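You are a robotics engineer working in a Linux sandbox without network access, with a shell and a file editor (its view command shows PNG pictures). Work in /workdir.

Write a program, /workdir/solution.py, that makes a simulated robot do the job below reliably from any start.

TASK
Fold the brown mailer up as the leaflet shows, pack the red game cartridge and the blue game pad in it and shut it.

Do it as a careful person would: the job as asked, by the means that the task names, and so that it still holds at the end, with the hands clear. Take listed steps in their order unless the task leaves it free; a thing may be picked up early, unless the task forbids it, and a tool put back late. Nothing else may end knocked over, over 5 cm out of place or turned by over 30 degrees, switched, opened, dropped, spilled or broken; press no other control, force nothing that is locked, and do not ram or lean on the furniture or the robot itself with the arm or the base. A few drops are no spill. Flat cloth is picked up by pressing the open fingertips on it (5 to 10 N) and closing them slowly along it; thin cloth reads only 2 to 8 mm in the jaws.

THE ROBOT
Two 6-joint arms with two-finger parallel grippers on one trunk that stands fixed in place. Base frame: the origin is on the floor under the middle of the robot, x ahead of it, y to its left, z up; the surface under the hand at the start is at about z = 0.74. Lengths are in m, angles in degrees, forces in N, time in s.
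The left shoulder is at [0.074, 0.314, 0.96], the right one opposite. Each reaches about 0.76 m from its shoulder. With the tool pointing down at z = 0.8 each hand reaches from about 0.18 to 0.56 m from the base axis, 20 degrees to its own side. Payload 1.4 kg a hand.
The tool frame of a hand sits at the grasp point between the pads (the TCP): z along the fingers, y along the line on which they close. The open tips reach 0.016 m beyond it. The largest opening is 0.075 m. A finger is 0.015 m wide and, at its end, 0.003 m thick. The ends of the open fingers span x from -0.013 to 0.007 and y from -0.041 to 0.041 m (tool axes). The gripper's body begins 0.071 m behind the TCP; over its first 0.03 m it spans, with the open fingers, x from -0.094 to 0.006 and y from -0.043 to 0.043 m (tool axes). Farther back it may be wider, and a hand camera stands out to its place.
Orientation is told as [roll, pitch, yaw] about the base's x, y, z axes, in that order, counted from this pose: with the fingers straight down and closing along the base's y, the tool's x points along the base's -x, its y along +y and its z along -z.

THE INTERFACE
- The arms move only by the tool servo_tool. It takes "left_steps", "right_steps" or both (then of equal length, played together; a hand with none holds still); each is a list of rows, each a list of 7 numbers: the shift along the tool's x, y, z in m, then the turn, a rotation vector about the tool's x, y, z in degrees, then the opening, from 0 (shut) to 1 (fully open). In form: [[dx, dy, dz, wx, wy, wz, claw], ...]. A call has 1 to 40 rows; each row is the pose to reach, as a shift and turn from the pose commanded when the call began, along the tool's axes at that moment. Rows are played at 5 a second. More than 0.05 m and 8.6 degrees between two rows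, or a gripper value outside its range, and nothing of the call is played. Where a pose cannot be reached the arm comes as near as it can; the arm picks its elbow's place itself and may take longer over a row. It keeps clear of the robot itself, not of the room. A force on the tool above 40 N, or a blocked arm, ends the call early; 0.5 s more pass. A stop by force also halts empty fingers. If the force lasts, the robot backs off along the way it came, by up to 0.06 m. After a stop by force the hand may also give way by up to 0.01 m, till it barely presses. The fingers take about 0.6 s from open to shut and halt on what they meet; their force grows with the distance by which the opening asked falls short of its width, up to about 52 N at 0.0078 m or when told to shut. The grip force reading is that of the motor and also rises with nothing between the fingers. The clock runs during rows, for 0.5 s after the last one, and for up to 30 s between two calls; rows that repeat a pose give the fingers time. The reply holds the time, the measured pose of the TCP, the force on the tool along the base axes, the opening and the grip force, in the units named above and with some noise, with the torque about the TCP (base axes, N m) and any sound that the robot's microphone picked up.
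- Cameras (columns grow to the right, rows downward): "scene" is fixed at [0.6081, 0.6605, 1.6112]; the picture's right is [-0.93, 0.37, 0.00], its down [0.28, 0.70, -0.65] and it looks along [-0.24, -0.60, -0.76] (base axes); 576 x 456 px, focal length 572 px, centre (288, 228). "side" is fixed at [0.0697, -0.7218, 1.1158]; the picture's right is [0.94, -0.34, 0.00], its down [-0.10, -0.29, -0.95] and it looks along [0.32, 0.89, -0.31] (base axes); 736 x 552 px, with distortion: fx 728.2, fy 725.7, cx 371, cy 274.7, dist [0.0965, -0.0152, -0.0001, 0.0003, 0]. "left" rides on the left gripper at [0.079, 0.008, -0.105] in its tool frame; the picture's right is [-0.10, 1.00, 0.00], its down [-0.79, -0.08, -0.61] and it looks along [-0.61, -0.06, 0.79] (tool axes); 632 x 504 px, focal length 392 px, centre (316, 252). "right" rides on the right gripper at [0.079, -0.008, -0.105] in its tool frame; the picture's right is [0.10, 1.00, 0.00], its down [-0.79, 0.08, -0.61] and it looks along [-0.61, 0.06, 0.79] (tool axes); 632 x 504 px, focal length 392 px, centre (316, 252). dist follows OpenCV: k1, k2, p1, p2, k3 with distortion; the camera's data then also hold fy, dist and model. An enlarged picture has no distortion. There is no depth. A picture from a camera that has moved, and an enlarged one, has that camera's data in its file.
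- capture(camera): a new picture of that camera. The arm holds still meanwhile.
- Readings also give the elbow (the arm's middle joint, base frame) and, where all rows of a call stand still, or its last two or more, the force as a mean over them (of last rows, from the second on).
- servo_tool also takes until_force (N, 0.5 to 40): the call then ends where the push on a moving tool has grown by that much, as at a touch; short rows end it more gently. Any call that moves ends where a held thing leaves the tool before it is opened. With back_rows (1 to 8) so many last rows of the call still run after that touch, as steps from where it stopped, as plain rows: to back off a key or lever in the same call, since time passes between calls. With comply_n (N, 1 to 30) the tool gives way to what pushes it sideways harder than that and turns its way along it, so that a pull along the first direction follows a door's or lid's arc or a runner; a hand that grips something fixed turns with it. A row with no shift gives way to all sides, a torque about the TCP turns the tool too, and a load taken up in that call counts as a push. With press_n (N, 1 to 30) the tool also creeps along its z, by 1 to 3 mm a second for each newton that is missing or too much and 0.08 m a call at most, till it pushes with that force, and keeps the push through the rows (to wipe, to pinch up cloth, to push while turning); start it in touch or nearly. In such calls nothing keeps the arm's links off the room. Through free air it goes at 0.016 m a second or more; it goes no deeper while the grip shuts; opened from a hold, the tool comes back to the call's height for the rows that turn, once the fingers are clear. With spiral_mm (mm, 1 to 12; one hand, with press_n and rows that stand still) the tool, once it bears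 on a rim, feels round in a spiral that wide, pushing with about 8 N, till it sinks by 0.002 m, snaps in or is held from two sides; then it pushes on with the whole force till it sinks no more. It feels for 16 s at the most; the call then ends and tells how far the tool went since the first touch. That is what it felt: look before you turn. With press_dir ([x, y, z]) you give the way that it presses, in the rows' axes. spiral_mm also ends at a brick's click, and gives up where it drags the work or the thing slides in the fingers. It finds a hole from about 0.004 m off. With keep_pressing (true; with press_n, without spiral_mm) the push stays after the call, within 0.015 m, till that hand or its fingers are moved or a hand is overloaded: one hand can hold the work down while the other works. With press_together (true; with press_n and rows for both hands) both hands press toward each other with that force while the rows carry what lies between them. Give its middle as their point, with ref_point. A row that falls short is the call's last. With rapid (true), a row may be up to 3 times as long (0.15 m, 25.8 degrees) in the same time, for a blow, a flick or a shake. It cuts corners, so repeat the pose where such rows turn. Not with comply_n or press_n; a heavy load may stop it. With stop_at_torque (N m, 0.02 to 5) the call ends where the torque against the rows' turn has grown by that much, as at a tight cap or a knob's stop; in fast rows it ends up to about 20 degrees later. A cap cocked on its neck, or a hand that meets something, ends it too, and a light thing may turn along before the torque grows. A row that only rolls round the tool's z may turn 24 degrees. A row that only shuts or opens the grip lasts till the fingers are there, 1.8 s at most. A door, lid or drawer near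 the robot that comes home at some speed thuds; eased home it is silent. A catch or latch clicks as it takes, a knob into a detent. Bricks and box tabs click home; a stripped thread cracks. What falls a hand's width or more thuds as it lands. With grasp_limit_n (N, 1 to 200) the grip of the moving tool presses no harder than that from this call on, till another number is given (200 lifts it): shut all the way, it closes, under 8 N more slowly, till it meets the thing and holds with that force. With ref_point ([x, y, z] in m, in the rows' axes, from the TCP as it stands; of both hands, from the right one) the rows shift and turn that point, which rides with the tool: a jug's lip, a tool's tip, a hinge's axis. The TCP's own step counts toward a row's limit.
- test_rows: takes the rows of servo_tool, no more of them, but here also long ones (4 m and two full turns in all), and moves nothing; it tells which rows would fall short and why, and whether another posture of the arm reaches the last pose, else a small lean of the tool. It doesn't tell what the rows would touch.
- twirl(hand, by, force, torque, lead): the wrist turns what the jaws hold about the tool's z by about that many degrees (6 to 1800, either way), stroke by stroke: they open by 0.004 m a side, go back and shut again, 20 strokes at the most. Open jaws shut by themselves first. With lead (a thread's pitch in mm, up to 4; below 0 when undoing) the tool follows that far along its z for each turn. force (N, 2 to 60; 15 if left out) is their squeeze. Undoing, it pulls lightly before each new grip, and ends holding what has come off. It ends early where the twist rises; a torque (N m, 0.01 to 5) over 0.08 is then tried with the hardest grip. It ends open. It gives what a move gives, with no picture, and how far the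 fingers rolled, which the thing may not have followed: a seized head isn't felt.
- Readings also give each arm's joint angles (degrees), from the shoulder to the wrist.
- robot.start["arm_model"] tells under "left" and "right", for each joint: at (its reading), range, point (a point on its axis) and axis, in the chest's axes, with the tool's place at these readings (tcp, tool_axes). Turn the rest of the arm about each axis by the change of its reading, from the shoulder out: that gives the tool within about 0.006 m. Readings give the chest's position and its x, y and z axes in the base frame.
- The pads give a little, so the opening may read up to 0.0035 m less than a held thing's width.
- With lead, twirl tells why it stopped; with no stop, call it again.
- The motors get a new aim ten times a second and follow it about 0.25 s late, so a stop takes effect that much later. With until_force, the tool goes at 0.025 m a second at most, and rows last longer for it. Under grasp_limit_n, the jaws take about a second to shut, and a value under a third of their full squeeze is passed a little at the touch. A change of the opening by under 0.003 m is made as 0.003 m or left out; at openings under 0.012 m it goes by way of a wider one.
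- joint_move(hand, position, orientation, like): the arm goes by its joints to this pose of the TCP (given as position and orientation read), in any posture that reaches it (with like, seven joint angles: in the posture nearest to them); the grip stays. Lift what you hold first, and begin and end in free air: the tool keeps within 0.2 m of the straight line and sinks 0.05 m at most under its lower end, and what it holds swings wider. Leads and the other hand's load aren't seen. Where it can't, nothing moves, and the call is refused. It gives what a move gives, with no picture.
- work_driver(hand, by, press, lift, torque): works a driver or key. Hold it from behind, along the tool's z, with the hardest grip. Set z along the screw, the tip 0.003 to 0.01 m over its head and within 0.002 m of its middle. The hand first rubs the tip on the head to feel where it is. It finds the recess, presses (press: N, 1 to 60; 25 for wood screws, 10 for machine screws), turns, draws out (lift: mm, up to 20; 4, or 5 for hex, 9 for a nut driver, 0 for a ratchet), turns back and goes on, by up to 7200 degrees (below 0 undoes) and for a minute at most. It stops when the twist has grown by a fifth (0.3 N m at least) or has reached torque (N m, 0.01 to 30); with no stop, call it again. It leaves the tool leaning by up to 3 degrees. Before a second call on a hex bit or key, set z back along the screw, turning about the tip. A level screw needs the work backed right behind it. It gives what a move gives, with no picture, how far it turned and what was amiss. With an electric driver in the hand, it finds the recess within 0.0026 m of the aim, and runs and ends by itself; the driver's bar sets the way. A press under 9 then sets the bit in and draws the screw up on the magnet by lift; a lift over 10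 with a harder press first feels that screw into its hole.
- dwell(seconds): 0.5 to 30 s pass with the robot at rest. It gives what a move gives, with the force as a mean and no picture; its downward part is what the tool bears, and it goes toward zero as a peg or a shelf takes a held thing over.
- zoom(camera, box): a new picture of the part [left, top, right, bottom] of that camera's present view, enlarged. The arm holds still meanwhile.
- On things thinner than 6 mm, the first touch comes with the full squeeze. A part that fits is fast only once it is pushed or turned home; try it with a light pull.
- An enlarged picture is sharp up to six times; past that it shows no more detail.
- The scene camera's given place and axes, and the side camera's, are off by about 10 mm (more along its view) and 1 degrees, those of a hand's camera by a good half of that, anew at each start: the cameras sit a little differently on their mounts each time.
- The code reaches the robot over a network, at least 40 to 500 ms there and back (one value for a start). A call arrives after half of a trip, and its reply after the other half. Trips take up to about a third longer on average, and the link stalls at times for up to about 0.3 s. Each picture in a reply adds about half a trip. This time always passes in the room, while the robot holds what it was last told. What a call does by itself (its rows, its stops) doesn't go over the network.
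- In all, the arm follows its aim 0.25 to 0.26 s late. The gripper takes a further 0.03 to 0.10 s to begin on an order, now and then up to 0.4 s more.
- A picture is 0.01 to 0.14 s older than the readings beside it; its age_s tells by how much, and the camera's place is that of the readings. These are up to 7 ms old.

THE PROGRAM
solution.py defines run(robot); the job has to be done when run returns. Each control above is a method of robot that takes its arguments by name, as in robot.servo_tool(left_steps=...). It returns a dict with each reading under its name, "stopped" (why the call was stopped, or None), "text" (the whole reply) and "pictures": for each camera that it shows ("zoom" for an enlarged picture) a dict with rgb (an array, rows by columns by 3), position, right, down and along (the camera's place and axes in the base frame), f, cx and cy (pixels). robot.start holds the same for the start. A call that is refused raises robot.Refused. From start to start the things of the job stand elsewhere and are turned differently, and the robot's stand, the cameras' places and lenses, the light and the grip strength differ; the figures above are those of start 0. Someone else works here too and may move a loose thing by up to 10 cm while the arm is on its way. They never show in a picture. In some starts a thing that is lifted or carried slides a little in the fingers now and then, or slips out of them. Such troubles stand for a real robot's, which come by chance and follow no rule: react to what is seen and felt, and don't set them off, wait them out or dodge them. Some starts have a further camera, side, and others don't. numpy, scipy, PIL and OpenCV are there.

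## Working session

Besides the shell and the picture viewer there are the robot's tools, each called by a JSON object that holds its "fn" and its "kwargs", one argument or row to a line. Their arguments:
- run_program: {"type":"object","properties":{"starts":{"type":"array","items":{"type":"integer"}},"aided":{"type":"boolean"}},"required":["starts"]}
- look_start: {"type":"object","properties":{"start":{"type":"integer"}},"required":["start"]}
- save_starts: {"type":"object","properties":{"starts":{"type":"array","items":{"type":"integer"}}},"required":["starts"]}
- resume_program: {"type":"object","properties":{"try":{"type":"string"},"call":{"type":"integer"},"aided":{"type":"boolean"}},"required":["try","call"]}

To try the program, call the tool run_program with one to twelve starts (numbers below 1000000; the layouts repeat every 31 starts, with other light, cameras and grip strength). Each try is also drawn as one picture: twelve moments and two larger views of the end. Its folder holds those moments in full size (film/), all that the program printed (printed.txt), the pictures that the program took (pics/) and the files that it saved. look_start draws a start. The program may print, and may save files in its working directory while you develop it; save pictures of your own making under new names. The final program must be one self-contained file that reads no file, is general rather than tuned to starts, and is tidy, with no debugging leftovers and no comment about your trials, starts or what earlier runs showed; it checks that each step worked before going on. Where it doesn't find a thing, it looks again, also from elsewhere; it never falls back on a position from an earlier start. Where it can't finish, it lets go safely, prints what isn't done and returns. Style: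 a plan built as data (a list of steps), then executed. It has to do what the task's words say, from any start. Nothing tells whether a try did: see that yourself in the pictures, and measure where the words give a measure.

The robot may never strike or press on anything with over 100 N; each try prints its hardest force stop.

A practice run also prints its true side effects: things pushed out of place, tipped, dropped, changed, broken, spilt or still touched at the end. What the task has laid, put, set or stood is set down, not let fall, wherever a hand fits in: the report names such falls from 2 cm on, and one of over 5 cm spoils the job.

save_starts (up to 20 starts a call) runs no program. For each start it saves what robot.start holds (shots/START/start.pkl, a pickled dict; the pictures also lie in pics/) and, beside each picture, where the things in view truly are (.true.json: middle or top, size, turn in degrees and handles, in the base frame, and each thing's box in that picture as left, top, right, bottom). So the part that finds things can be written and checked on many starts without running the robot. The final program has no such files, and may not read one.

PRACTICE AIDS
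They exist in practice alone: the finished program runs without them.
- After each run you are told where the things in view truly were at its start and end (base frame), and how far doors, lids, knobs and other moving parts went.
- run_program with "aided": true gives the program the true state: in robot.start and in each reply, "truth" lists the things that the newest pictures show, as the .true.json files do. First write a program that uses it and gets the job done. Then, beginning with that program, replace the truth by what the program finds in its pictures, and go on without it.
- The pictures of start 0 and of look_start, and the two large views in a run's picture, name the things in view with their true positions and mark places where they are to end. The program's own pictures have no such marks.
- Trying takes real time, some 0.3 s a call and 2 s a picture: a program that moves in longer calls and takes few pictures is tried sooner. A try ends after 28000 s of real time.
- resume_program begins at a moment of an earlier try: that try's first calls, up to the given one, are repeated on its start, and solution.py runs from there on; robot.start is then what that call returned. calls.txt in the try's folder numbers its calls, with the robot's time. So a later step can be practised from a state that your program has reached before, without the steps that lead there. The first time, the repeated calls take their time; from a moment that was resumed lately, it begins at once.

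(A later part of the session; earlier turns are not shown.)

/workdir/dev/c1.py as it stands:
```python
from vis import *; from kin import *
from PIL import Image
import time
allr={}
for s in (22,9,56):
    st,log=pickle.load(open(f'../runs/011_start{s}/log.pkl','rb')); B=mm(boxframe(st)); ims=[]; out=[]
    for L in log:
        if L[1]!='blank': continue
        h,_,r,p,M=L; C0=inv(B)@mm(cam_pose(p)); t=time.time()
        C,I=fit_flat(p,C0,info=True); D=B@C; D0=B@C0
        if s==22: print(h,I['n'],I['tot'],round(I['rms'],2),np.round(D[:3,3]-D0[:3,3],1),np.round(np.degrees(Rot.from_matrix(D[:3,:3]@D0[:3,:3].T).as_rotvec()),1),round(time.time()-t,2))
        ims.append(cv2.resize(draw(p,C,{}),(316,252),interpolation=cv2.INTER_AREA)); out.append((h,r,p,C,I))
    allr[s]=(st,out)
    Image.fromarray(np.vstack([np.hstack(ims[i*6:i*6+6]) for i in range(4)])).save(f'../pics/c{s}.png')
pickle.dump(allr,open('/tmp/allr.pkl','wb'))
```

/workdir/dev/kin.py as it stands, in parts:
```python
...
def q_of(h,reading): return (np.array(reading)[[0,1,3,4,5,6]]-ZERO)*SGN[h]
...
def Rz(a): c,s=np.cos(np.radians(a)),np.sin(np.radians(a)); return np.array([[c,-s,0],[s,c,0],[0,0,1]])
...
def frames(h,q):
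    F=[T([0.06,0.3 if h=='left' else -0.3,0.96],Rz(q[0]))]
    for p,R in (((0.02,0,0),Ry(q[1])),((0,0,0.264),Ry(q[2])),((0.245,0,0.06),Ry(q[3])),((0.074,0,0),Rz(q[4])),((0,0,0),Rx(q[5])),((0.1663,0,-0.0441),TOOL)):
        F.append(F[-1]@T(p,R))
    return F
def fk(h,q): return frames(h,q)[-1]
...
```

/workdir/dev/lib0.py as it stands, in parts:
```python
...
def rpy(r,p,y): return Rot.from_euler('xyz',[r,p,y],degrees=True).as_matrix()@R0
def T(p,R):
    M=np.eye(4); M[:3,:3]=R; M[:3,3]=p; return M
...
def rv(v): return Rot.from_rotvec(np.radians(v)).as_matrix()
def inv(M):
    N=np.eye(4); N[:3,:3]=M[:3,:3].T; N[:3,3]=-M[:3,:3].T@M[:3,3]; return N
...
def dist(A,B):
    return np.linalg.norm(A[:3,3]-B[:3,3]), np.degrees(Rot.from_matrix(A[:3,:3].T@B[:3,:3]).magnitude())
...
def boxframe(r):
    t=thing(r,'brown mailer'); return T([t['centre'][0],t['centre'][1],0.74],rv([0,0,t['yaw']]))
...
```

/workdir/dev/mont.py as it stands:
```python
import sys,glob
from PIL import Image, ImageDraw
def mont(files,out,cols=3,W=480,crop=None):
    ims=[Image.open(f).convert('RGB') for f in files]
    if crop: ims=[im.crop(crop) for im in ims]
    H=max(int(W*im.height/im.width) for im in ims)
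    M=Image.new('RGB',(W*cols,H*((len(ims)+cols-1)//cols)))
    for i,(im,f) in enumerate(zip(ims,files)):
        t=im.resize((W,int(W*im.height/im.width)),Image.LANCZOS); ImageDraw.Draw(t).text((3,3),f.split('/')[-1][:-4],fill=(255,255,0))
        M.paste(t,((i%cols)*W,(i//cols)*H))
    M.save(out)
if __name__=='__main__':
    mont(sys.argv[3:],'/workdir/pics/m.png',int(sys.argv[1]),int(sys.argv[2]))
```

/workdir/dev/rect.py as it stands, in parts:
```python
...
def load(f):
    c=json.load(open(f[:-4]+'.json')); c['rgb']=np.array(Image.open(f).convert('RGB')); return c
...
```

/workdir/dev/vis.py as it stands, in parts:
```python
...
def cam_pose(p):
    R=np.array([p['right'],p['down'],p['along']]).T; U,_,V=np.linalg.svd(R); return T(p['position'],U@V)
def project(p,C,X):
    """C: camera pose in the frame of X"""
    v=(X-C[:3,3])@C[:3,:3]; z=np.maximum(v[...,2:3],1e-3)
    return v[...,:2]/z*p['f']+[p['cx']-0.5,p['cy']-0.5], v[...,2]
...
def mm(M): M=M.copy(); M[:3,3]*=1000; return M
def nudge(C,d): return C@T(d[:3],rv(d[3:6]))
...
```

```bash
cd /workdir/dev; ls -la /tmp/allr.pkl || python3 c1.py; cat e8.py; python3 - <<'E'
import pickle
from vis import *; from kin import *
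allr=pickle.load(open('/tmp/allr.pkl','rb'))
st,out=allr[22]
h,r,p,C,I=out[0]
print({k:v for k,v in r.items() if k not in('truth','text','pictures')})
print({k:v for k,v in p.items() if k!='rgb'})
for s,(st,out) in allr.items():
  for hh in ('left','right'):
    D=[inv(T(r[h+'_position'],rpy(*r[h+'_orientation'])))@cam_pose(p) for h,r,p,C,I in out if h==hh]
    print(s,hh,np.mean([d[:3,3] for d in D],0),np.std([d[:3,3] for d in D],0)); print(D[0][:3,:3].T.round(4).tolist())
    E=[dist(fk(h,q_of(h,r[h+'_joint angles'])),T(r[h+'_position'],rpy(*r[h+'_orientation']))) for h,r,p,C,I in out if h==hh]
    print(np.max(E,0))
E
```

```text
-rw-r--r-- 1 agent agent 106053772 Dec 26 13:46 /tmp/allr.pkl
def run(robot):
    b=Bot(robot); B=boxframe(robot.start); rng=np.random.default_rng(1); log=[]
    c=(0,0,0.016)
    for h,o,sg in (('right','left',-1),('left','right',1)):
        for g in (h,o):
            b.go(g,T(b.cmd[g][:3,3]*[1,1,0]+[0,0,0.98],b.cmd[g][:3,:3]))
            b.go(g,pose([0.33,0.45*(1 if g=='left' else -1),0.95]))
        for cl in (0,0.5,1):
            r=b.go(h,pose([0.38,0.42*sg,0.80]),claw=cl,hold=4); p=b.snap(h); log.append((h,'finger',r,p['pictures'][h]))
        b.go(h,pose([0.33,0.3*sg,0.90]))
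        n=0
        while n<16:
            R=rpy(-sg*rng.uniform(-15,55),rng.uniform(-40,20),-sg*rng.uniform(-30,120))
            X=at(B,rng.uniform(-70,70),rng.uniform(-60,140),rng.uniform(50,130))
            M=tip(X,R,c); q,m=ik(h,M)
            cam=M@np.array([0.085,0,-0.122,1]); F=frames(h,q)
            if m<8 or cam[0]<0.2 or cam[2]<0.8 or F[3][0,3]<0.22 or X[0]>0.52: continue
            up=b.cmd[h].copy(); up[2,3]=max(up[2,3],0.87); M2=M.copy(); M2[2,3]=max(M[2,3],0.87)
            if min(ik(h,interp(up,M2,t))[1] for t in np.linspace(0,1,10))<2: continue
            r=b.go(h,up,M2,M,hold=1); p=b.snap(h); log.append((h,'blank',r,p['pictures'][h],M)); n+=1
    pickle.dump((robot.start,log),open('log.pkl','wb'))
{'stopped': None, 'time_s': 19.0, 'left_position': [0.3293, 0.4519, 0.9495], 'left_orientation': [0.0, 0.2, -0.1], 'left_contact_force': [-0.7, -0.4, -0.6], 'left_ft_torque': [0.0, 0.02, -0.01], 'left_opening': 0.0749, 'left_gripper_force': 0.1, 'left_joint angles': [-25.8, 17.1, 0.0, 91.9, 71.2, 90.1, -25.9], 'left_elbow': [0.148, 0.3419, 1.212], 'right_position': [0.402, -0.0191, 0.8401], 'right_orientation': [20.9, 16.6, -8.4], 'right_contact_force': [0.0, 0.4, 0.4], 'right_ft_torque': [0.01, 0.02, 0.0], 'right_opening': 0.0749, 'right_gripper_force': 0.0, 'right_joint angles': [26.6, 52.0, 0.0, 68.4, 60.5, 63.6, 37.8], 'right_elbow': [0.2639, -0.198, 1.1231], "right joints allow a turn about the tool's z of": [80.0, -160.0], 'chest position': [0.0, 0.0, 0.9601], 'chest axes': [[1.0, 0.0, 0.0], [0.0, 1.0, 0.0], [0.0, 0.0, 1.0]]}
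{'position': array([ 0.3472, -0.0545,  0.9545]), 'right': array([0.1426, 0.9193, 0.3669]), 'down': array([ 0.8939, -0.2788,  0.351 ]), 'along': array([ 0.425 ,  0.2779, -0.8614]), 'f': 392.3, 'cx': 316.0, 'cy': 252.0, 'age_s': 0.019}
22 left [ 0.0791  0.0085 -0.1041] [0.0005 0.0004 0.0003]
[[-0.098, 0.9952, -0.0007], [-0.7862, -0.0779, -0.6131], [-0.6102, -0.0596, 0.79]]
[0.0007 0.163 ]
22 right [ 0.0786 -0.0069 -0.1047] [0.0006 0.0005 0.0005]
[[0.0983, 0.9952, 0.0016], [-0.7862, 0.0786, -0.613], [-0.6101, 0.059, 0.7901]]
[0.0007 0.1672]
9 left [ 0.0798  0.0073 -0.1042] [0.0004 0.0003 0.0003]
[[-0.0969, 0.9953, 0.001], [-0.7876, -0.0761, -0.6115], [-0.6085, -0.06, 0.7912]]
[0.0007 0.1321]
9 right [ 0.0796 -0.0081 -0.1057] [0.0003 0.0004 0.0004]
[[0.0977, 0.9952, -0.0009], [-0.7872, 0.0768, -0.6118], [-0.6089, 0.0605, 0.791]]
[0.0009 0.1322]
56 left [ 0.08    0.0079 -0.1043] [0.0003 0.0006 0.0003]
[[-0.0968, 0.9953, 0.0002], [-0.7878, -0.0765, -0.6111], [-0.6082, -0.0593, 0.7915]]
[0.001  0.1731]
56 right [ 0.08   -0.0075 -0.1055] [0.0004 0.0006 0.0002]
[[0.0968, 0.9953, -0.0007], [-0.7877, 0.0762, -0.6113], [-0.6084, 0.0598, 0.7914]]
[0.0008 0.1941]
```

```bash
cd /workdir/dev; cat > c3.py <<'E'
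import pickle,sys
from vis import *; from kin import *
from scipy.optimize import least_squares
allr=pickle.load(open('/tmp/allr.pkl','rb'))
AX=[2,1,1,1,2,0]
def grav(h,q):
    F=frames(h,q); out=[]
    pts=[((F[1][:3,3]+F[2][:3,3])/2,0.6,1),(F[2][:3,3],0.5,2),((F[2][:3,3]+F[3][:3,3])/2,0.5,2),(F[3][:3,3],0.4,3),(F[4][:3,3],0.4,4),((F[6]@[-0.03,0,-0.08,1])[:3],0.7,5)]
    for j in range(6):
        out.append(sum(np.cross(p-F[j][:3,3],[0,0,-9.81*m])@F[j][:3,AX[j]] for p,m,k in pts if k>=j))
    return np.array(out)
def run(use,verbose=False):
  for s,(st,out) in allr.items():
    B0=mm(boxframe(st))
    D=[(h,q_of(h,r[h+'_joint angles']),cam_pose(p),C,np.linalg.cholesky(np.linalg.inv(I['cov']+np.diag([.3**2]*3+[.1**2]*3))).T) for h,r,p,C,I in out]
    G=[grav(h,q) for h,q,*_ in D]
    sig=np.r_[[2.]*6,[4.]*3,[.6]*3,np.array([1e-6,.3,.3,.5,1,1])*(1 if 'flex' in use else 1e-6),[0.02 if 'gain' in use else 1e-6]*6,[3 if 'base' in use else 1e-6]*3,[.5 if 'base' in use else 1e-6]*2,[1 if 'tool' in use else 1e-6]*2]
    n=len(sig)
    def res(x,raw=False):
        B=B0@T([x[0],x[1],0],Rz(x[2])); o=[]
        for (h,q,P,C,W),g in zip(D,G):
            k=3+n*(h=='left'); t=x[k:k+n]*sig
            dq=t[:6]+t[12:18]*g+t[18:24]*(q-[0,40,0,50,0,0])
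            Bs=T([60,300*(1 if h=='left' else -1),960],np.eye(3))
            M=Bs@T(t[24:27],rv([t[27],t[28],0]))@inv(Bs)@mm(fk(h,q+dq))@mm(inv(fk(h,q))@P)@T(t[6:9],rv(t[9:12]))
            E=inv(C)@inv(B)@M; e=np.r_[E[:3,3],np.degrees(Rot.from_matrix(E[:3,:3]).as_rotvec())]
            o.append(e if raw else W@e)
        if raw: return np.array(o)
        return np.r_[np.ravel(o),x[3:],x[:2]/0.4,x[2]/0.3]
    r=least_squares(res,np.zeros(3+2*n),loss='soft_l1',f_scale=2); e=res(r.x,True)
    print(use,s,'cost',round(r.cost),'rms',np.sqrt((e**2).mean(0)).round(2),'med',np.median(abs(e),0).round(2))
    if verbose:
        for k in (0,1): t=r.x[3+n*k:3+n*k+n]*sig; print('  dq',t[:6].round(2),'mount',t[6:12].round(2),'flex',t[12:18].round(2),'gain',t[18:24].round(3),'base',t[24:29].round(2))
        if verbose>1: print(e.round(2))
run('',1); run('flex',1); run('flex gain',1); run('flex base',1)
E
python3 c3.py
```

```text
 22 cost 299 rms [1.34 1.28 0.69 0.29 0.3  0.13] med [0.98 0.64 0.32 0.16 0.1  0.08]
  dq [-0.3   0.34  0.13  0.32  0.34  0.49] mount [ 1.76 -6.22  2.88  0.53  0.03  0.09] flex [-0. -0. -0.  0. -0. -0.] gain [-0.  0. -0. -0.  0.  0.] base [-0. -0.  0.  0.  0.]
  dq [-0.2   0.84 -0.84  1.63  2.4   0.03] mount [-4.06  0.28  7.17  0.02 -0.24 -0.09] flex [-0.  0.  0.  0. -0. -0.] gain [-0.  0. -0. -0.  0.  0.] base [ 0.  0. -0.  0. -0.]
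 9 cost 299 rms [1.19 0.79 0.74 0.15 0.27 0.15] med [0.68 0.47 0.4  0.08 0.11 0.09]
  dq [-0.62  0.47 -0.33  3.08 -2.72  0.12] mount [-2.84 -2.86 10.8   0.08 -0.31 -0.05] flex [ 0.  0. -0. -0.  0.  0.] gain [-0. -0.  0. -0. -0.  0.] base [-0.  0. -0. -0.  0.]
  dq [-1.15 -0.28  0.52 -1.61 -0.69  1.98] mount [ 0.75  0.18  3.34 -0.13  0.02  0.16] flex [ 0. -0. -0. -0.  0. -0.] gain [-0.  0. -0. -0. -0. -0.] base [-0. -0.  0. -0. -0.]
 56 cost 483 rms [2.71 3.3  0.71 0.83 0.5  0.34] med [0.85 0.74 0.59 0.13 0.15 0.07]
  dq [-2.27  0.1   0.7   0.68 -0.81  0.98] mount [-3.94 -2.74 -1.27 -0.45 -0.28  0.02] flex [ 0.  0. -0.  0. -0.  0.] gain [-0. -0.  0. -0. -0. -0.] base [ 0.  0.  0. -0. -0.]
  dq [-2.3   0.17 -0.61 -3.54  0.53 -0.2 ] mount [-1.9  -6.59 -0.97  0.04 -0.39 -0.12] flex [-0.  0. -0.  0.  0. -0.] gain [-0.  0. -0.  0. -0. -0.] base [ 0. -0. -0.  0. -0.]
flex 22 cost 249 rms [1.2  1.25 0.62 0.21 0.33 0.14] med [0.74 0.56 0.27 0.1  0.1  0.07]
  dq [-0.31 -0.2   0.08  0.29  0.38  0.5 ] mount [ 1.58 -7.03  3.67  0.51  0.02  0.11] flex [ 0.    0.04 -0.01  0.59  0.26  1.59] gain [-0. -0.  0. -0.  0.  0.] base [ 0.  0. -0.  0.  0.]
  dq [-0.18  0.49 -1.57  1.53  2.44  0.08] mount [-4.02 -0.07  7.37  0.08 -0.24 -0.11] flex [ 0.    0.03  0.18  0.45 -0.67  0.34] gain [-0. -0.  0. -0.  0. -0.] base [ 0.  0. -0.  0. -0.]
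flex 9 cost 277 rms [1.22 0.79 0.78 0.15 0.24 0.14] med [0.63 0.37 0.4  0.1  0.1  0.06]
  dq [-0.53  0.8  -0.98  3.06 -2.66  0.12] mount [-2.77 -3.12 11.22  0.05 -0.3  -0.04] flex [-0.   -0.03  0.12  0.31  0.41  0.21] gain [-0. -0. -0.  0.  0.  0.] base [ 0.  0. -0.  0. -0.]
  dq [-1.05 -1.06  0.02 -1.58 -0.72  1.98] mount [ 0.57 -0.59  3.98 -0.23  0.02  0.17] flex [ 0.    0.05  0.17  0.18  0.77 -0.38] gain [-0. -0. -0.  0.  0. -0.] base [-0.  0.  0. -0.  0.]
flex 56 cost 445 rms [2.69 3.19 0.78 0.82 0.5  0.34] med [1.   0.63 0.4  0.11 0.11 0.11]
  dq [-2.11  0.13 -0.34  0.8  -0.76  0.93] mount [-4.15 -3.31 -0.55 -0.42 -0.28  0.  ] flex [ 0.   -0.01  0.21  0.49  0.24  1.38] gain [ 0.  0. -0.  0.  0. -0.] base [ 0. -0. -0. -0. -0.]
  dq [-2.23 -1.   -0.61 -3.72  0.51 -0.32] mount [-1.58 -6.87 -0.61  0.04 -0.32 -0.11] flex [-0.    0.08  0.12  0.08  0.55 -0.03] gain [-0.  0. -0. -0. -0.  0.] base [ 0. -0. -0. -0. -0.]
flex gain 22 cost 228 rms [1.14 1.35 0.52 0.23 0.32 0.13] med [0.68 0.62 0.25 0.09 0.08 0.09]
  dq [-0.32 -0.47  0.03  0.32  0.39  0.44] mount [ 1.5  -6.68  3.2   0.53  0.05  0.12] flex [ 0.    0.08 -0.01  0.38  1.12  1.34] gain [-0.005 -0.006 -0.001 -0.003  0.007  0.   ] base [ 0.  0. -0.  0. -0.]
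  dq [-0.58 -0.56 -2.64  1.8   2.43  0.12] mount [-3.91  0.3   6.84  0.03 -0.25 -0.12] flex [ 0.    0.2   0.28 -0.   -0.33 -1.21] gain [-0.01  -0.016  0.007 -0.003  0.001 -0.001] base [ 0. -0.  0. -0. -0.]
flex gain 9 cost 240 rms [1.05 0.75 0.73 0.15 0.25 0.13] med [0.74 0.33 0.35 0.08 0.15 0.08]
  dq [ 0.39  0.97 -1.76  3.36 -2.64  0.09] mount [-2.41 -1.72  9.29  0.08 -0.3  -0.06] flex [-0.    0.05  0.04  0.12  1.47 -1.68] gain [-0.02  -0.01   0.001 -0.001  0.009 -0.001] base [ 0.  0. -0.  0.  0.]
  dq [-0.79 -1.28  1.36 -1.89 -0.72  2.04] mount [ 0.49 -0.19  3.47 -0.24  0.01  0.17] flex [ 0.    0.06 -0.06 -0.18  0.26 -0.32] gain [-0.002 -0.013 -0.015 -0.014 -0.005 -0.002] base [-0. -0.  0.  0. -0.]
flex gain 56 cost 429 rms [2.63 3.07 0.86 0.82 0.5  0.34] med [0.93 0.57 0.47 0.13 0.09 0.08]
  dq [-2.05  2.22 -1.03  0.75 -0.74  0.98] mount [-4.1  -3.36 -0.89 -0.4  -0.29 -0.  ] flex [-0.   -0.25  0.38  0.23  0.4   0.82] gain [ 0.     0.023 -0.001 -0.004  0.001 -0.002] base [-0.  0.  0. -0. -0.]
  dq [-2.39 -1.78  0.21 -3.95  0.53 -0.32] mount [-1.48 -6.22 -0.96  0.04 -0.34 -0.13] flex [ 0.    0.16 -0.01 -0.51  0.4   0.18] gain [-0.003 -0.018 -0.012 -0.014 -0.002  0.   ] base [-0. -0. -0.  0. -0.]
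flex base 22 cost 177 rms [1.19 0.84 0.52 0.19 0.23 0.1 ] med [0.84 0.34 0.42 0.09 0.11 0.07]
  dq [-0.35 -0.02  0.28  0.43  0.83  0.55] mount [ 1.23 -7.17  3.65  0.5   0.08  0.11] flex [ 0.    0.07 -0.06  0.61  0.64  0.65] gain [-0.  0.  0. -0.  0.  0.] base [ 1.44 -1.79 -0.83 -0.06 -0.65]
  dq [-0.17  0.54 -0.49  1.25  1.8  -0.22] mount [-3.01  0.6   6.82  0.04 -0.32 -0.15] flex [0.   0.04 0.16 0.24 0.33 1.02] gain [-0. -0.  0. -0. -0. -0.] base [ 3.89 -4.64 -0.77  0.22 -1.03]
flex base 9 cost 181 rms [1.12 0.75 0.68 0.12 0.24 0.13] med [0.64 0.43 0.33 0.06 0.1  0.07]
  dq [ 0.72  0.1  -0.32  2.79 -2.85  0.03] mount [-2.89 -4.02 11.28  0.03 -0.25 -0.08] flex [0.   0.02 0.15 0.31 0.83 1.22] gain [-0.  0. -0.  0.  0.  0.] base [11.36  2.36  0.91  0.35 -0.01]
  dq [ 0.35  0.96 -0.56 -1.97 -1.05  1.97] mount [ 0.86 -0.87  4.16 -0.16 -0.01  0.14] flex [-0.   -0.01  0.24  0.18  1.   -0.19] gain [-0. -0. -0. -0. -0. -0.] base [-6.12  0.59  3.46 -0.12 -0.91]
flex base 56 cost 319 rms [2.55 3.15 0.7  0.8  0.48 0.29] med [0.88 0.55 0.34 0.11 0.1  0.08]
  dq [-0.16  0.43 -0.2   1.09 -0.15  0.92] mount [-4.26 -3.85 -0.55 -0.48 -0.28  0.12] flex [-0.    0.05  0.12  0.67  0.95  0.3 ] gain [-0.  0.  0. -0. -0. -0.] base [ 4.82  0.98 -1.19 -0.13 -1.06]
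  dq [-0.12  0.43 -0.96 -3.63 -0.02 -0.34] mount [-1.45 -7.    0.11  0.07 -0.29 -0.13] flex [ 0.    0.06  0.1   0.19  1.14 -0.04] gain [-0. -0.  0. -0. -0. -0.] base [-17.81   0.88   0.22  -0.3   -1.  ]
```

```bash
cd /workdir/dev; cat > c4.py <<'E'
import pickle
from vis import *; from kin import *
from PIL import Image
MO={22:([1.58,-7.03,3.67,.51,.02,.11],[-4.02,-.07,7.37,.08,-.24,-.11]),9:([-2.77,-3.12,11.22,.05,-.3,-.04],[.57,-.59,3.98,-.23,.02,.17]),56:([-4.15,-3.31,-.55,-.42,-.28,0],[-1.58,-6.87,-.61,.04,-.32,-.11])}
rows=[]
for s in (22,9,56):
    st,log=pickle.load(open(f'../runs/011_start{s}/log.pkl','rb')); ims=[]
    for L in log:
        if L[1]!='finger': continue
        h,_,r,p=L
        C=mm(inv(T(r[h+'_position'],rpy(*r[h+'_orientation'])))@cam_pose(p)); C2=nudge(C,np.array(MO[s][h=='left']))
        w=r[h+'_opening']*500; im=p['rgb'].copy()
        X=np.array([[x,sg*w,z] for sg in (1,-1) for x,z in ((6,16),(-6,16),(6,0),(6,-20),(6,-40))])
        for Cc,col in ((C,(255,0,0)),(C2,(0,255,0))):
            for u in project(p,Cc,X)[0]: cv2.circle(im,tuple(int(x*16) for x in u),24,col,-1,cv2.LINE_AA,4)
        if len(ims) in (0,1) and w<1 or w>30: ims.append(im[180:,80:560])
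        elif w<1: ims.append(im[180:,80:560])
    rows.append(np.hstack(ims))
Image.fromarray(np.vstack(rows)).save('../pics/f.png')
E
python3 c4.py
```

```text
(no output)
```

View /workdir/pics/f.png

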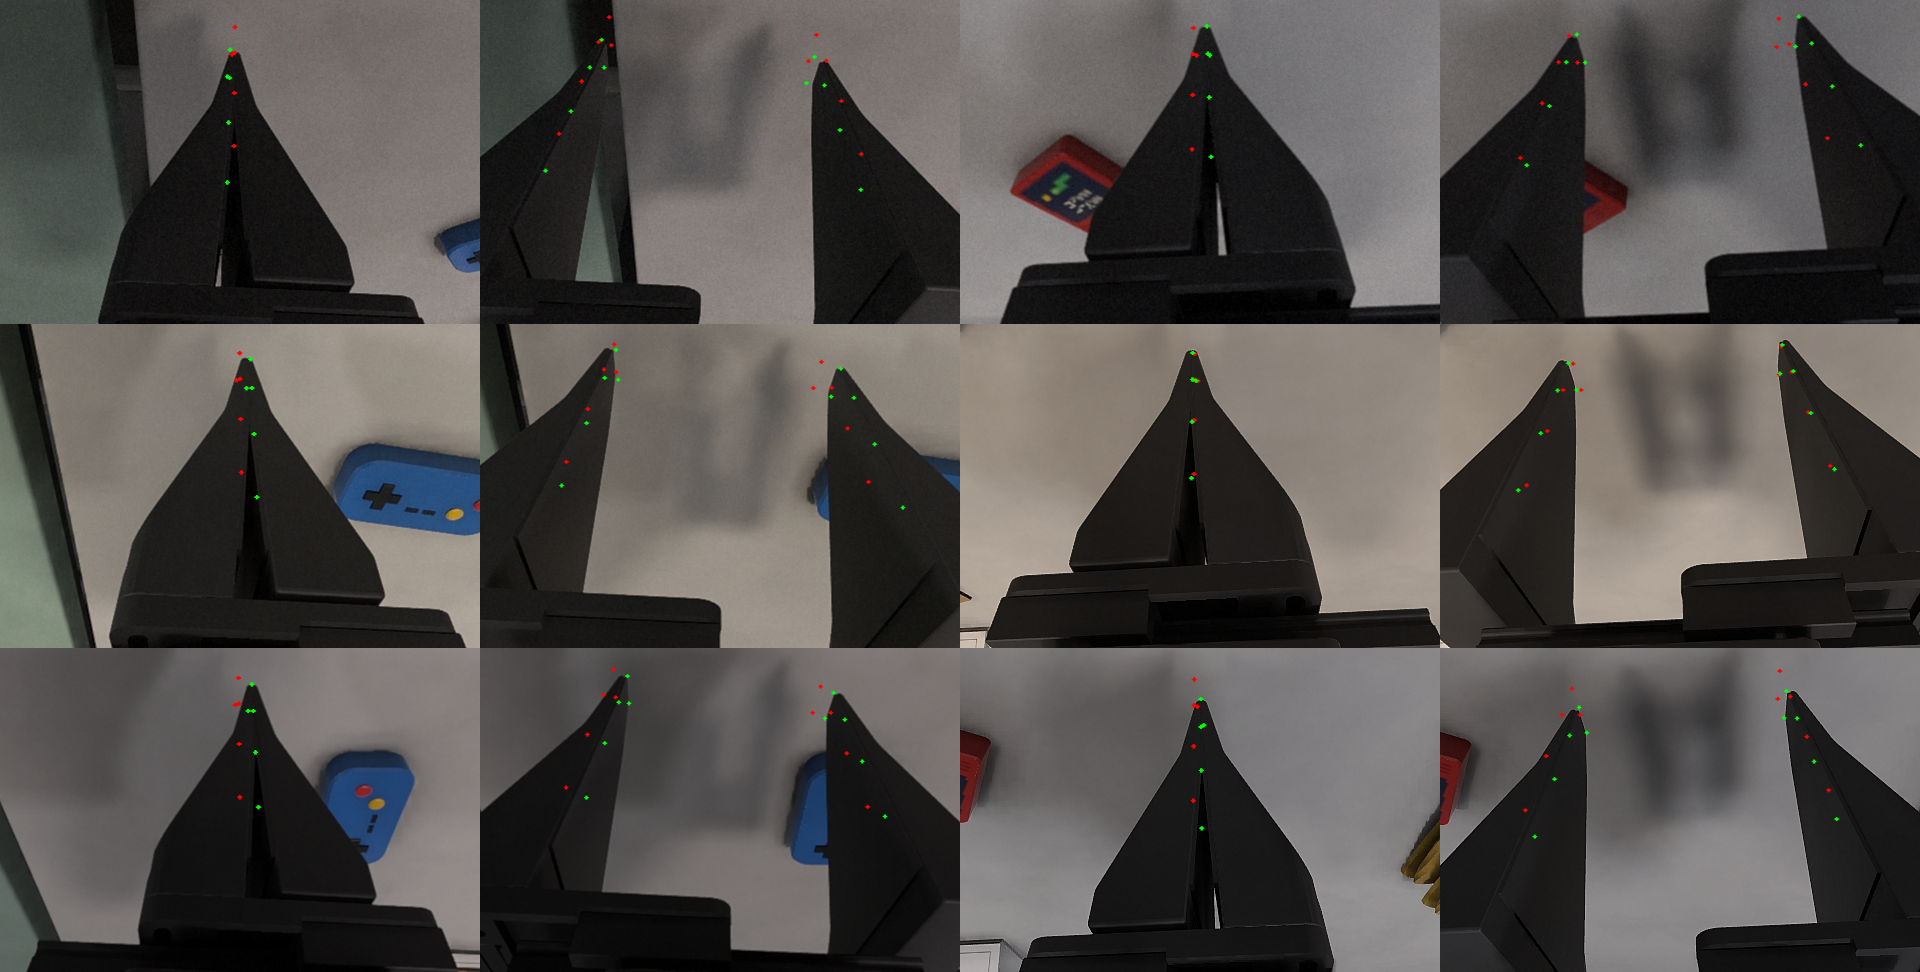

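```bash
cd /workdir; ls runs/010_start22/pics runs/009_start22/pics; python3 dev/mont.py 3 632 $(ls runs/010_start22/pics/*right.png | tail -4) runs/010_start22/film/05* runs/010_start22/film/08*
```

```text
runs/009_start22/pics:
000_left.json
000_left.png
000_right.json
000_right.png
000_scene.json
000_scene.png
000_side.json
000_side.png
008_right.json
008_right.png
015_right.json
015_right.png
027_scene.json
027_scene.png
040_scene.json
040_scene.png
049_scene.json
049_scene.png

runs/010_start22/pics:
000_left.json
000_left.png
000_right.json
000_right.png
000_scene.json
000_scene.png
000_side.json
000_side.png
016_right.json
016_right.png
022_right.json
022_right.png
031_right.json
031_right.png
040_right.json
040_right.png
049_scene.json
049_scene.png
```

View /workdir/pics/m.png

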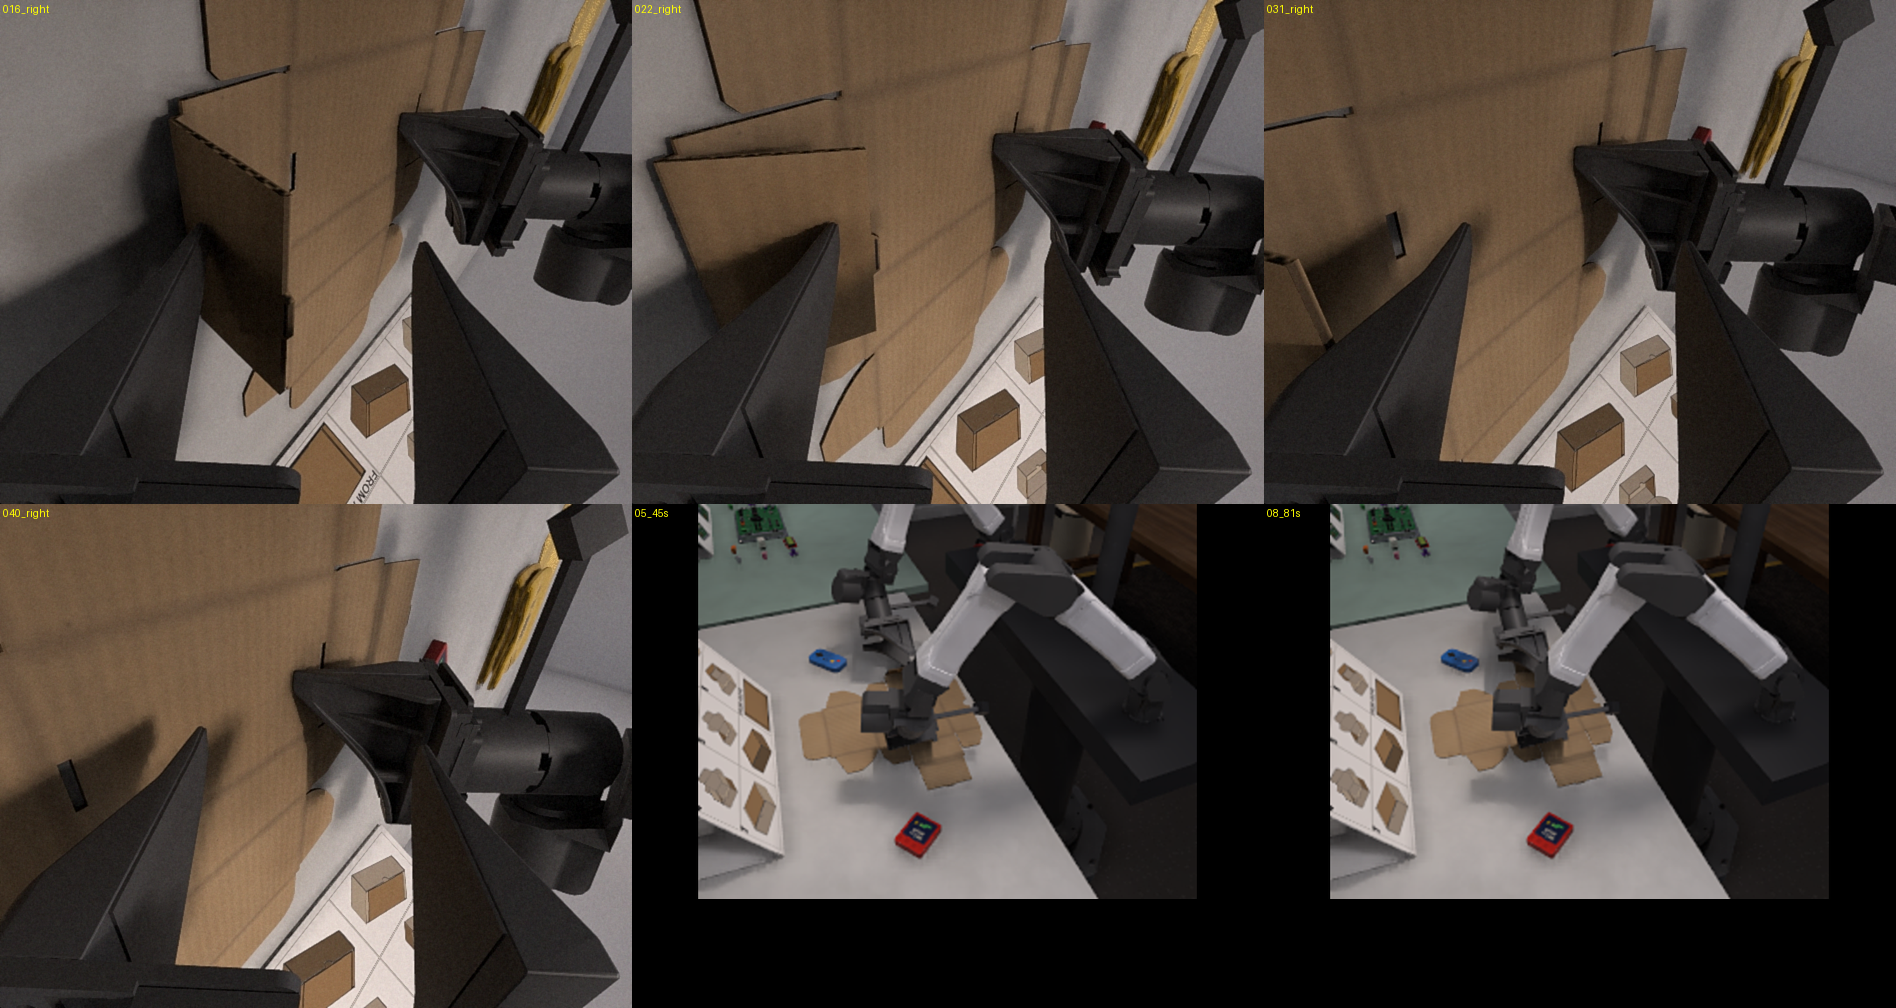

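```bash
cd /workdir/dev; cat > c5.py <<'E'
import pickle
from vis import *; from kin import *
from PIL import Image
from scipy.optimize import least_squares
MO={22:([1.58,-7.03,3.67,.51,.02,.11],[-4.02,-.07,7.37,.08,-.24,-.11]),9:([-2.77,-3.12,11.22,.05,-.3,-.04],[.57,-.59,3.98,-.23,.02,.17]),56:([-4.15,-3.31,-.55,-.42,-.28,0],[-1.58,-6.87,-.61,.04,-.32,-.11])}
data=[]
for s in (22,9,56):
    st,log=pickle.load(open(f'../runs/011_start{s}/log.pkl','rb'))
    for L in log:
        if L[1]!='finger': continue
        h,_,r,p=L
        C=mm(inv(T(r[h+'_position'],rpy(*r[h+'_orientation'])))@cam_pose(p))
        data.append((s,h,r[h+'_opening']*500,p,C,np.array(MO[s][h=='left'])))
pickle.dump(data,open('/tmp/fing.pkl','wb'))
# back-project silhouettes onto plane x=6 (outer) and y=w (inner)
from scipy.ndimage import gaussian_filter
for s,h,w,p,C,d in data:
    if s!=9: continue
    C=nudge(C,d); g=gaussian_filter(p['rgb'].astype('f4').max(2),0.7)
    out=[]
    for sg in (1,-1):
        row=[]
        for z in (14,10,5,0,-5,-10,-15,-20,-30,-40,-50):
            t=np.arange(0,32,0.1); uv=project(p,C,np.c_[t*0+6,sg*(w+t),t*0+z])[0]; v=map_coordinates(g,[uv[:,1],uv[:,0]],order=1)
            row.append(t[np.argmax(v[2:]-v[:-2])+1])
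        print(h,round(w),sg,'outer',np.round(row,1))
        row=[]
        if w>10:
          for z in (14,10,5,0,-5,-10,-15,-20,-30):
            t=np.arange(0,70,0.1); uv=project(p,C,np.c_[-t,sg*(w+0*t),t*0+z])[0]; v=map_coordinates(g,[uv[:,1],uv[:,0]],order=1)
            row.append(t[np.argmax(v[2:]-v[:-2])+1])
          print(h,round(w),sg,'     inner',np.round(row,1))
E
python3 c5.py
```

```text
right 0 1 outer [ 0.7  1.6  2.3  3.3  4.3  5.1  6.9  9.1 13.2 28.4 21.6]
right 0 -1 outer [ 3.5  4.2  5.   5.9  6.8  7.5  9.5 11.4 15.6 19.7 23.6]
right 19 1 outer [ 1.8  2.5  3.2  4.2  5.1  6.1  7.8  9.9 14.  18.4 22.5]
right 19 1      inner [13.8 18.7 22.  24.6 29.  30.8 35.2 37.4 44.3]
right 19 -1 outer [ 4.   4.7  5.6  6.5  7.3  8.2 10.  12.1 16.4 20.4 24.1]
right 19 -1      inner [ 1.3  0.2  1.4  0.1  4.7  7.5  9.   9.4 12.7]
right 38 1 outer [ 1.9  2.5  3.3  4.1  5.3  6.3  7.9 10.2 14.2 18.4 22.5]
right 38 1      inner [13.5 17.1 49.9 45.9 28.1 31.5 35.1 37.9 44.5]
right 38 -1 outer [ 4.1  4.7  5.6  6.6  7.4  8.2 10.1 12.3 18.  20.5 23.8]
right 38 -1      inner [ 3.3  4.4 10.8 13.9 16.2 18.4 21.6 26.9 31.1]
left 0 1 outer [ 1.9  2.5  3.4  4.3  5.2  6.1  8.2 10.2 14.4 18.6 22.3]
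left 0 -1 outer [ 2.6  3.6  4.5  5.2  6.   7.3  9.  11.2 15.3 19.3 23.6]
left 19 1 outer [ 3.   3.5  4.5  5.4  6.4  7.6  9.5 11.7 15.9 20.1 23.3]
left 19 1      inner [19.8 22.4 22.1 23.9 26.  27.7 25.4 26.4 30.5]
left 19 -1 outer [ 4.6  5.1  6.   6.8  7.9  8.8 10.8 12.9 16.9 21.2 25.3]
left 19 -1      inner [ 4.   8.2 13.7 15.8 17.6 20.5 24.9 27.2 35.2]
left 38 1 outer [ 3.4  4.1  4.9  5.7  6.7  7.9 10.1 12.2 16.4 20.6 23.5]
left 38 1      inner [10.9 15.7 18.6 21.  24.6 27.8 29.9 33.  38.2]
left 38 -1 outer [ 4.7  5.1  6.2  7.2  8.   8.9 11.  13.  17.2 21.3 25.4]
left 38 -1      inner [ 4.3  7.4 12.8 17.8 21.1 23.6 27.9 31.5 37.9]
```

```bash
cd /workdir/dev; cat > c6.py <<'E'
import pickle
from vis import *; from kin import *
from PIL import Image
from scipy.optimize import least_squares
from scipy.ndimage import gaussian_filter
data=[d for d in pickle.load(open('/tmp/fing.pkl','rb')) if d[2]>5]
keys=sorted({(d[0],d[1]) for d in data})
# shape: polylines of one finger (x, y beyond the pad, z)
P0=np.array([6,3.4,14, 6,7.7,-10, 6,10,-16, 6,19.9,-40,  -7.5,0,14, -22,0,-2, -30,0,-16,-38,0,-30, -6,0.8,16,-6,2.2,16],float).reshape(-1,3)
SEG=[(0,1,12,1),(2,3,12,1),(4,5,8,-1),(5,6,6,-1),(6,7,5,-1),(8,9,2,0)]
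def pts(P,w):
    X=[];D=[];K=[]
    for sg in (1,-1):
        for k,(a,b,n,o) in enumerate(SEG):
            f=(np.arange(n)+.5)[:,None]/n; x=P[a]*(1-f)+P[b]*f; x=(x+[0,w,0])*[1,sg,1]; X+=list(x)
            D+=[(P[b]-P[a])*[1,sg,1]/np.linalg.norm(P[b]-P[a])]*n; K+=[(k,sg,o)]*n
    return np.array(X),np.array(D),np.array(K)
def match(p,C,P,w,R):
    X,D,K=pts(P,w); uv=project(p,C,X)[0]; t=project(p,C,X+D)[0]-uv; n=np.c_[t[:,1],-t[:,0]]; n/=np.linalg.norm(n,axis=1)[:,None]
    out=np.c_[K[:,1]*K[:,2],-1.0*(K[:,2]==0)]; n*=np.sign((n*out).sum(1))[:,None]
    g=gaussian_filter(p['rgb'].astype('f4').max(2),0.7); s=np.arange(-R,R+.01,.25); Q=uv[:,None]+s[None,:,None]*n[:,None]
    v=map_coordinates(g,[Q[...,1],Q[...,0]],order=1); gr=v[:,4:]-v[:,:-4]; k=gr.argmax(1)
    return uv+s[2:-2][k][:,None]*n,n,gr.max(1)>8
def unpack(x):
    return P0+x[:30].reshape(-1,3),{k:x[30+7*i:37+7*i] for i,k in enumerate(keys)}
x=np.zeros(30+7*len(keys))
SP=np.array([[.3,2,.01]]*4+[[3,.3,.01]]*4+[[1,.01,.2]]*2).ravel()
for R in (12,8,5,3,3):
    P,M=unpack(x); T_=[match(p,nudge(C,d+M[s,h][:6]),P,w+M[s,h][6],R) for s,h,w,p,C,d in data]
    def res(x,raw=0):
        P,M=unpack(x); o=[]
        for (s,h,w,p,C,d),(tg,n,ok) in zip(data,T_):
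            o.append(((project(p,nudge(C,d+M[s,h][:6]),pts(P,w+M[s,h][6])[0])[0]-tg)*n).sum(1)*ok/0.5)
        if raw: return np.array(o)*.5
        return np.r_[np.ravel(o),x[:30]/SP*2,(x[30:].reshape(-1,7)/[1,1,1,.15,.15,.15,.5]).ravel()*2]
    x=least_squares(res,x,loss='soft_l1').x
P,M=unpack(x); print(P.round(2).tolist()); [print(k,v.round(2)) for k,v in M.items()]; e=res(x,1); print(np.median(e,0).round(1),np.median(abs(e)))
pickle.dump((P,SEG),open('/tmp/fshape.pkl','wb'))
ims=[]
for s,h,w,p,C,d in data[:4]:
    im=cv2.resize(p['rgb'],None,fx=2,fy=2,interpolation=cv2.INTER_CUBIC)
    for u in project(p,nudge(C,d+M[s,h][:6]),pts(P,w+M[s,h][6])[0])[0]: cv2.circle(im,tuple(int(x*16) for x in (u+.5)*2-.5),16,(0,255,0),-1,cv2.LINE_AA,4)
    ims.append(im[380:900,200:1100])
Image.fromarray(np.vstack([np.hstack(ims[:2]),np.hstack(ims[2:])])).save('../pics/f.png')
E
python3 c6.py
```

```text
[[5.92, 2.85, 14.0], [5.92, 7.08, -10.0], [6.09, 8.99, -16.0], [6.1, 19.01, -40.0], [-6.13, -0.19, 14.0], [-20.43, -0.01, -2.0], [-33.01, 0.93, -16.0], [-45.61, 1.71, -30.0], [-3.36, 0.8, 15.96], [-13.58, 2.2, 16.04]]
(9, 'left') [ 0.84  1.62 -0.66 -0.06 -0.06  0.22 -0.01]
(9, 'right') [ 0.83  0.62 -0.95 -0.08  0.13  0.   -0.05]
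(22, 'left') [ 0.31  0.17 -0.34  0.16 -0.07  0.3   0.02]
(22, 'right') [-2.08 -0.46 -1.39  0.02  0.08 -0.26  0.34]
(56, 'left') [-0.14 -0.18  0.86 -0.08  0.03  0.22  0.08]
(56, 'right') [ 0.05  0.31  0.38  0.03 -0.03 -0.01  0.09]
[-0.   0.  -0.   0.   0.  -0.   0.  -0.  -0.   0.   0.   0.   0.   0.   0.  -0.   0.   0.   0.   0.   0.   0.   0.   0.   0.1  0.   0.   0.  -0.3 -0.1 -0.
  0.   0.3  0.2  0.3  0.   0.  -0.1  0.  -0.   0.1  0.   0.2  0.  -0.1 -0.   0.  -0.  -0.  -0.   0.  -0.  -0.  -0.  -0.  -0.  -0.  -0.  -0.  -0.  -0.   0.
 -0.  -0.  -0.  -0.   0.  -0.  -0.   0.   0.1 -0.  -0.  -0.1 -0.3 -0.2  0.   0.1 -0.   0.3  0.1  0.  -0.1 -0.  -0.  -0.2 -0.1  0.   0.   0. ] 0.08850705784980062
```

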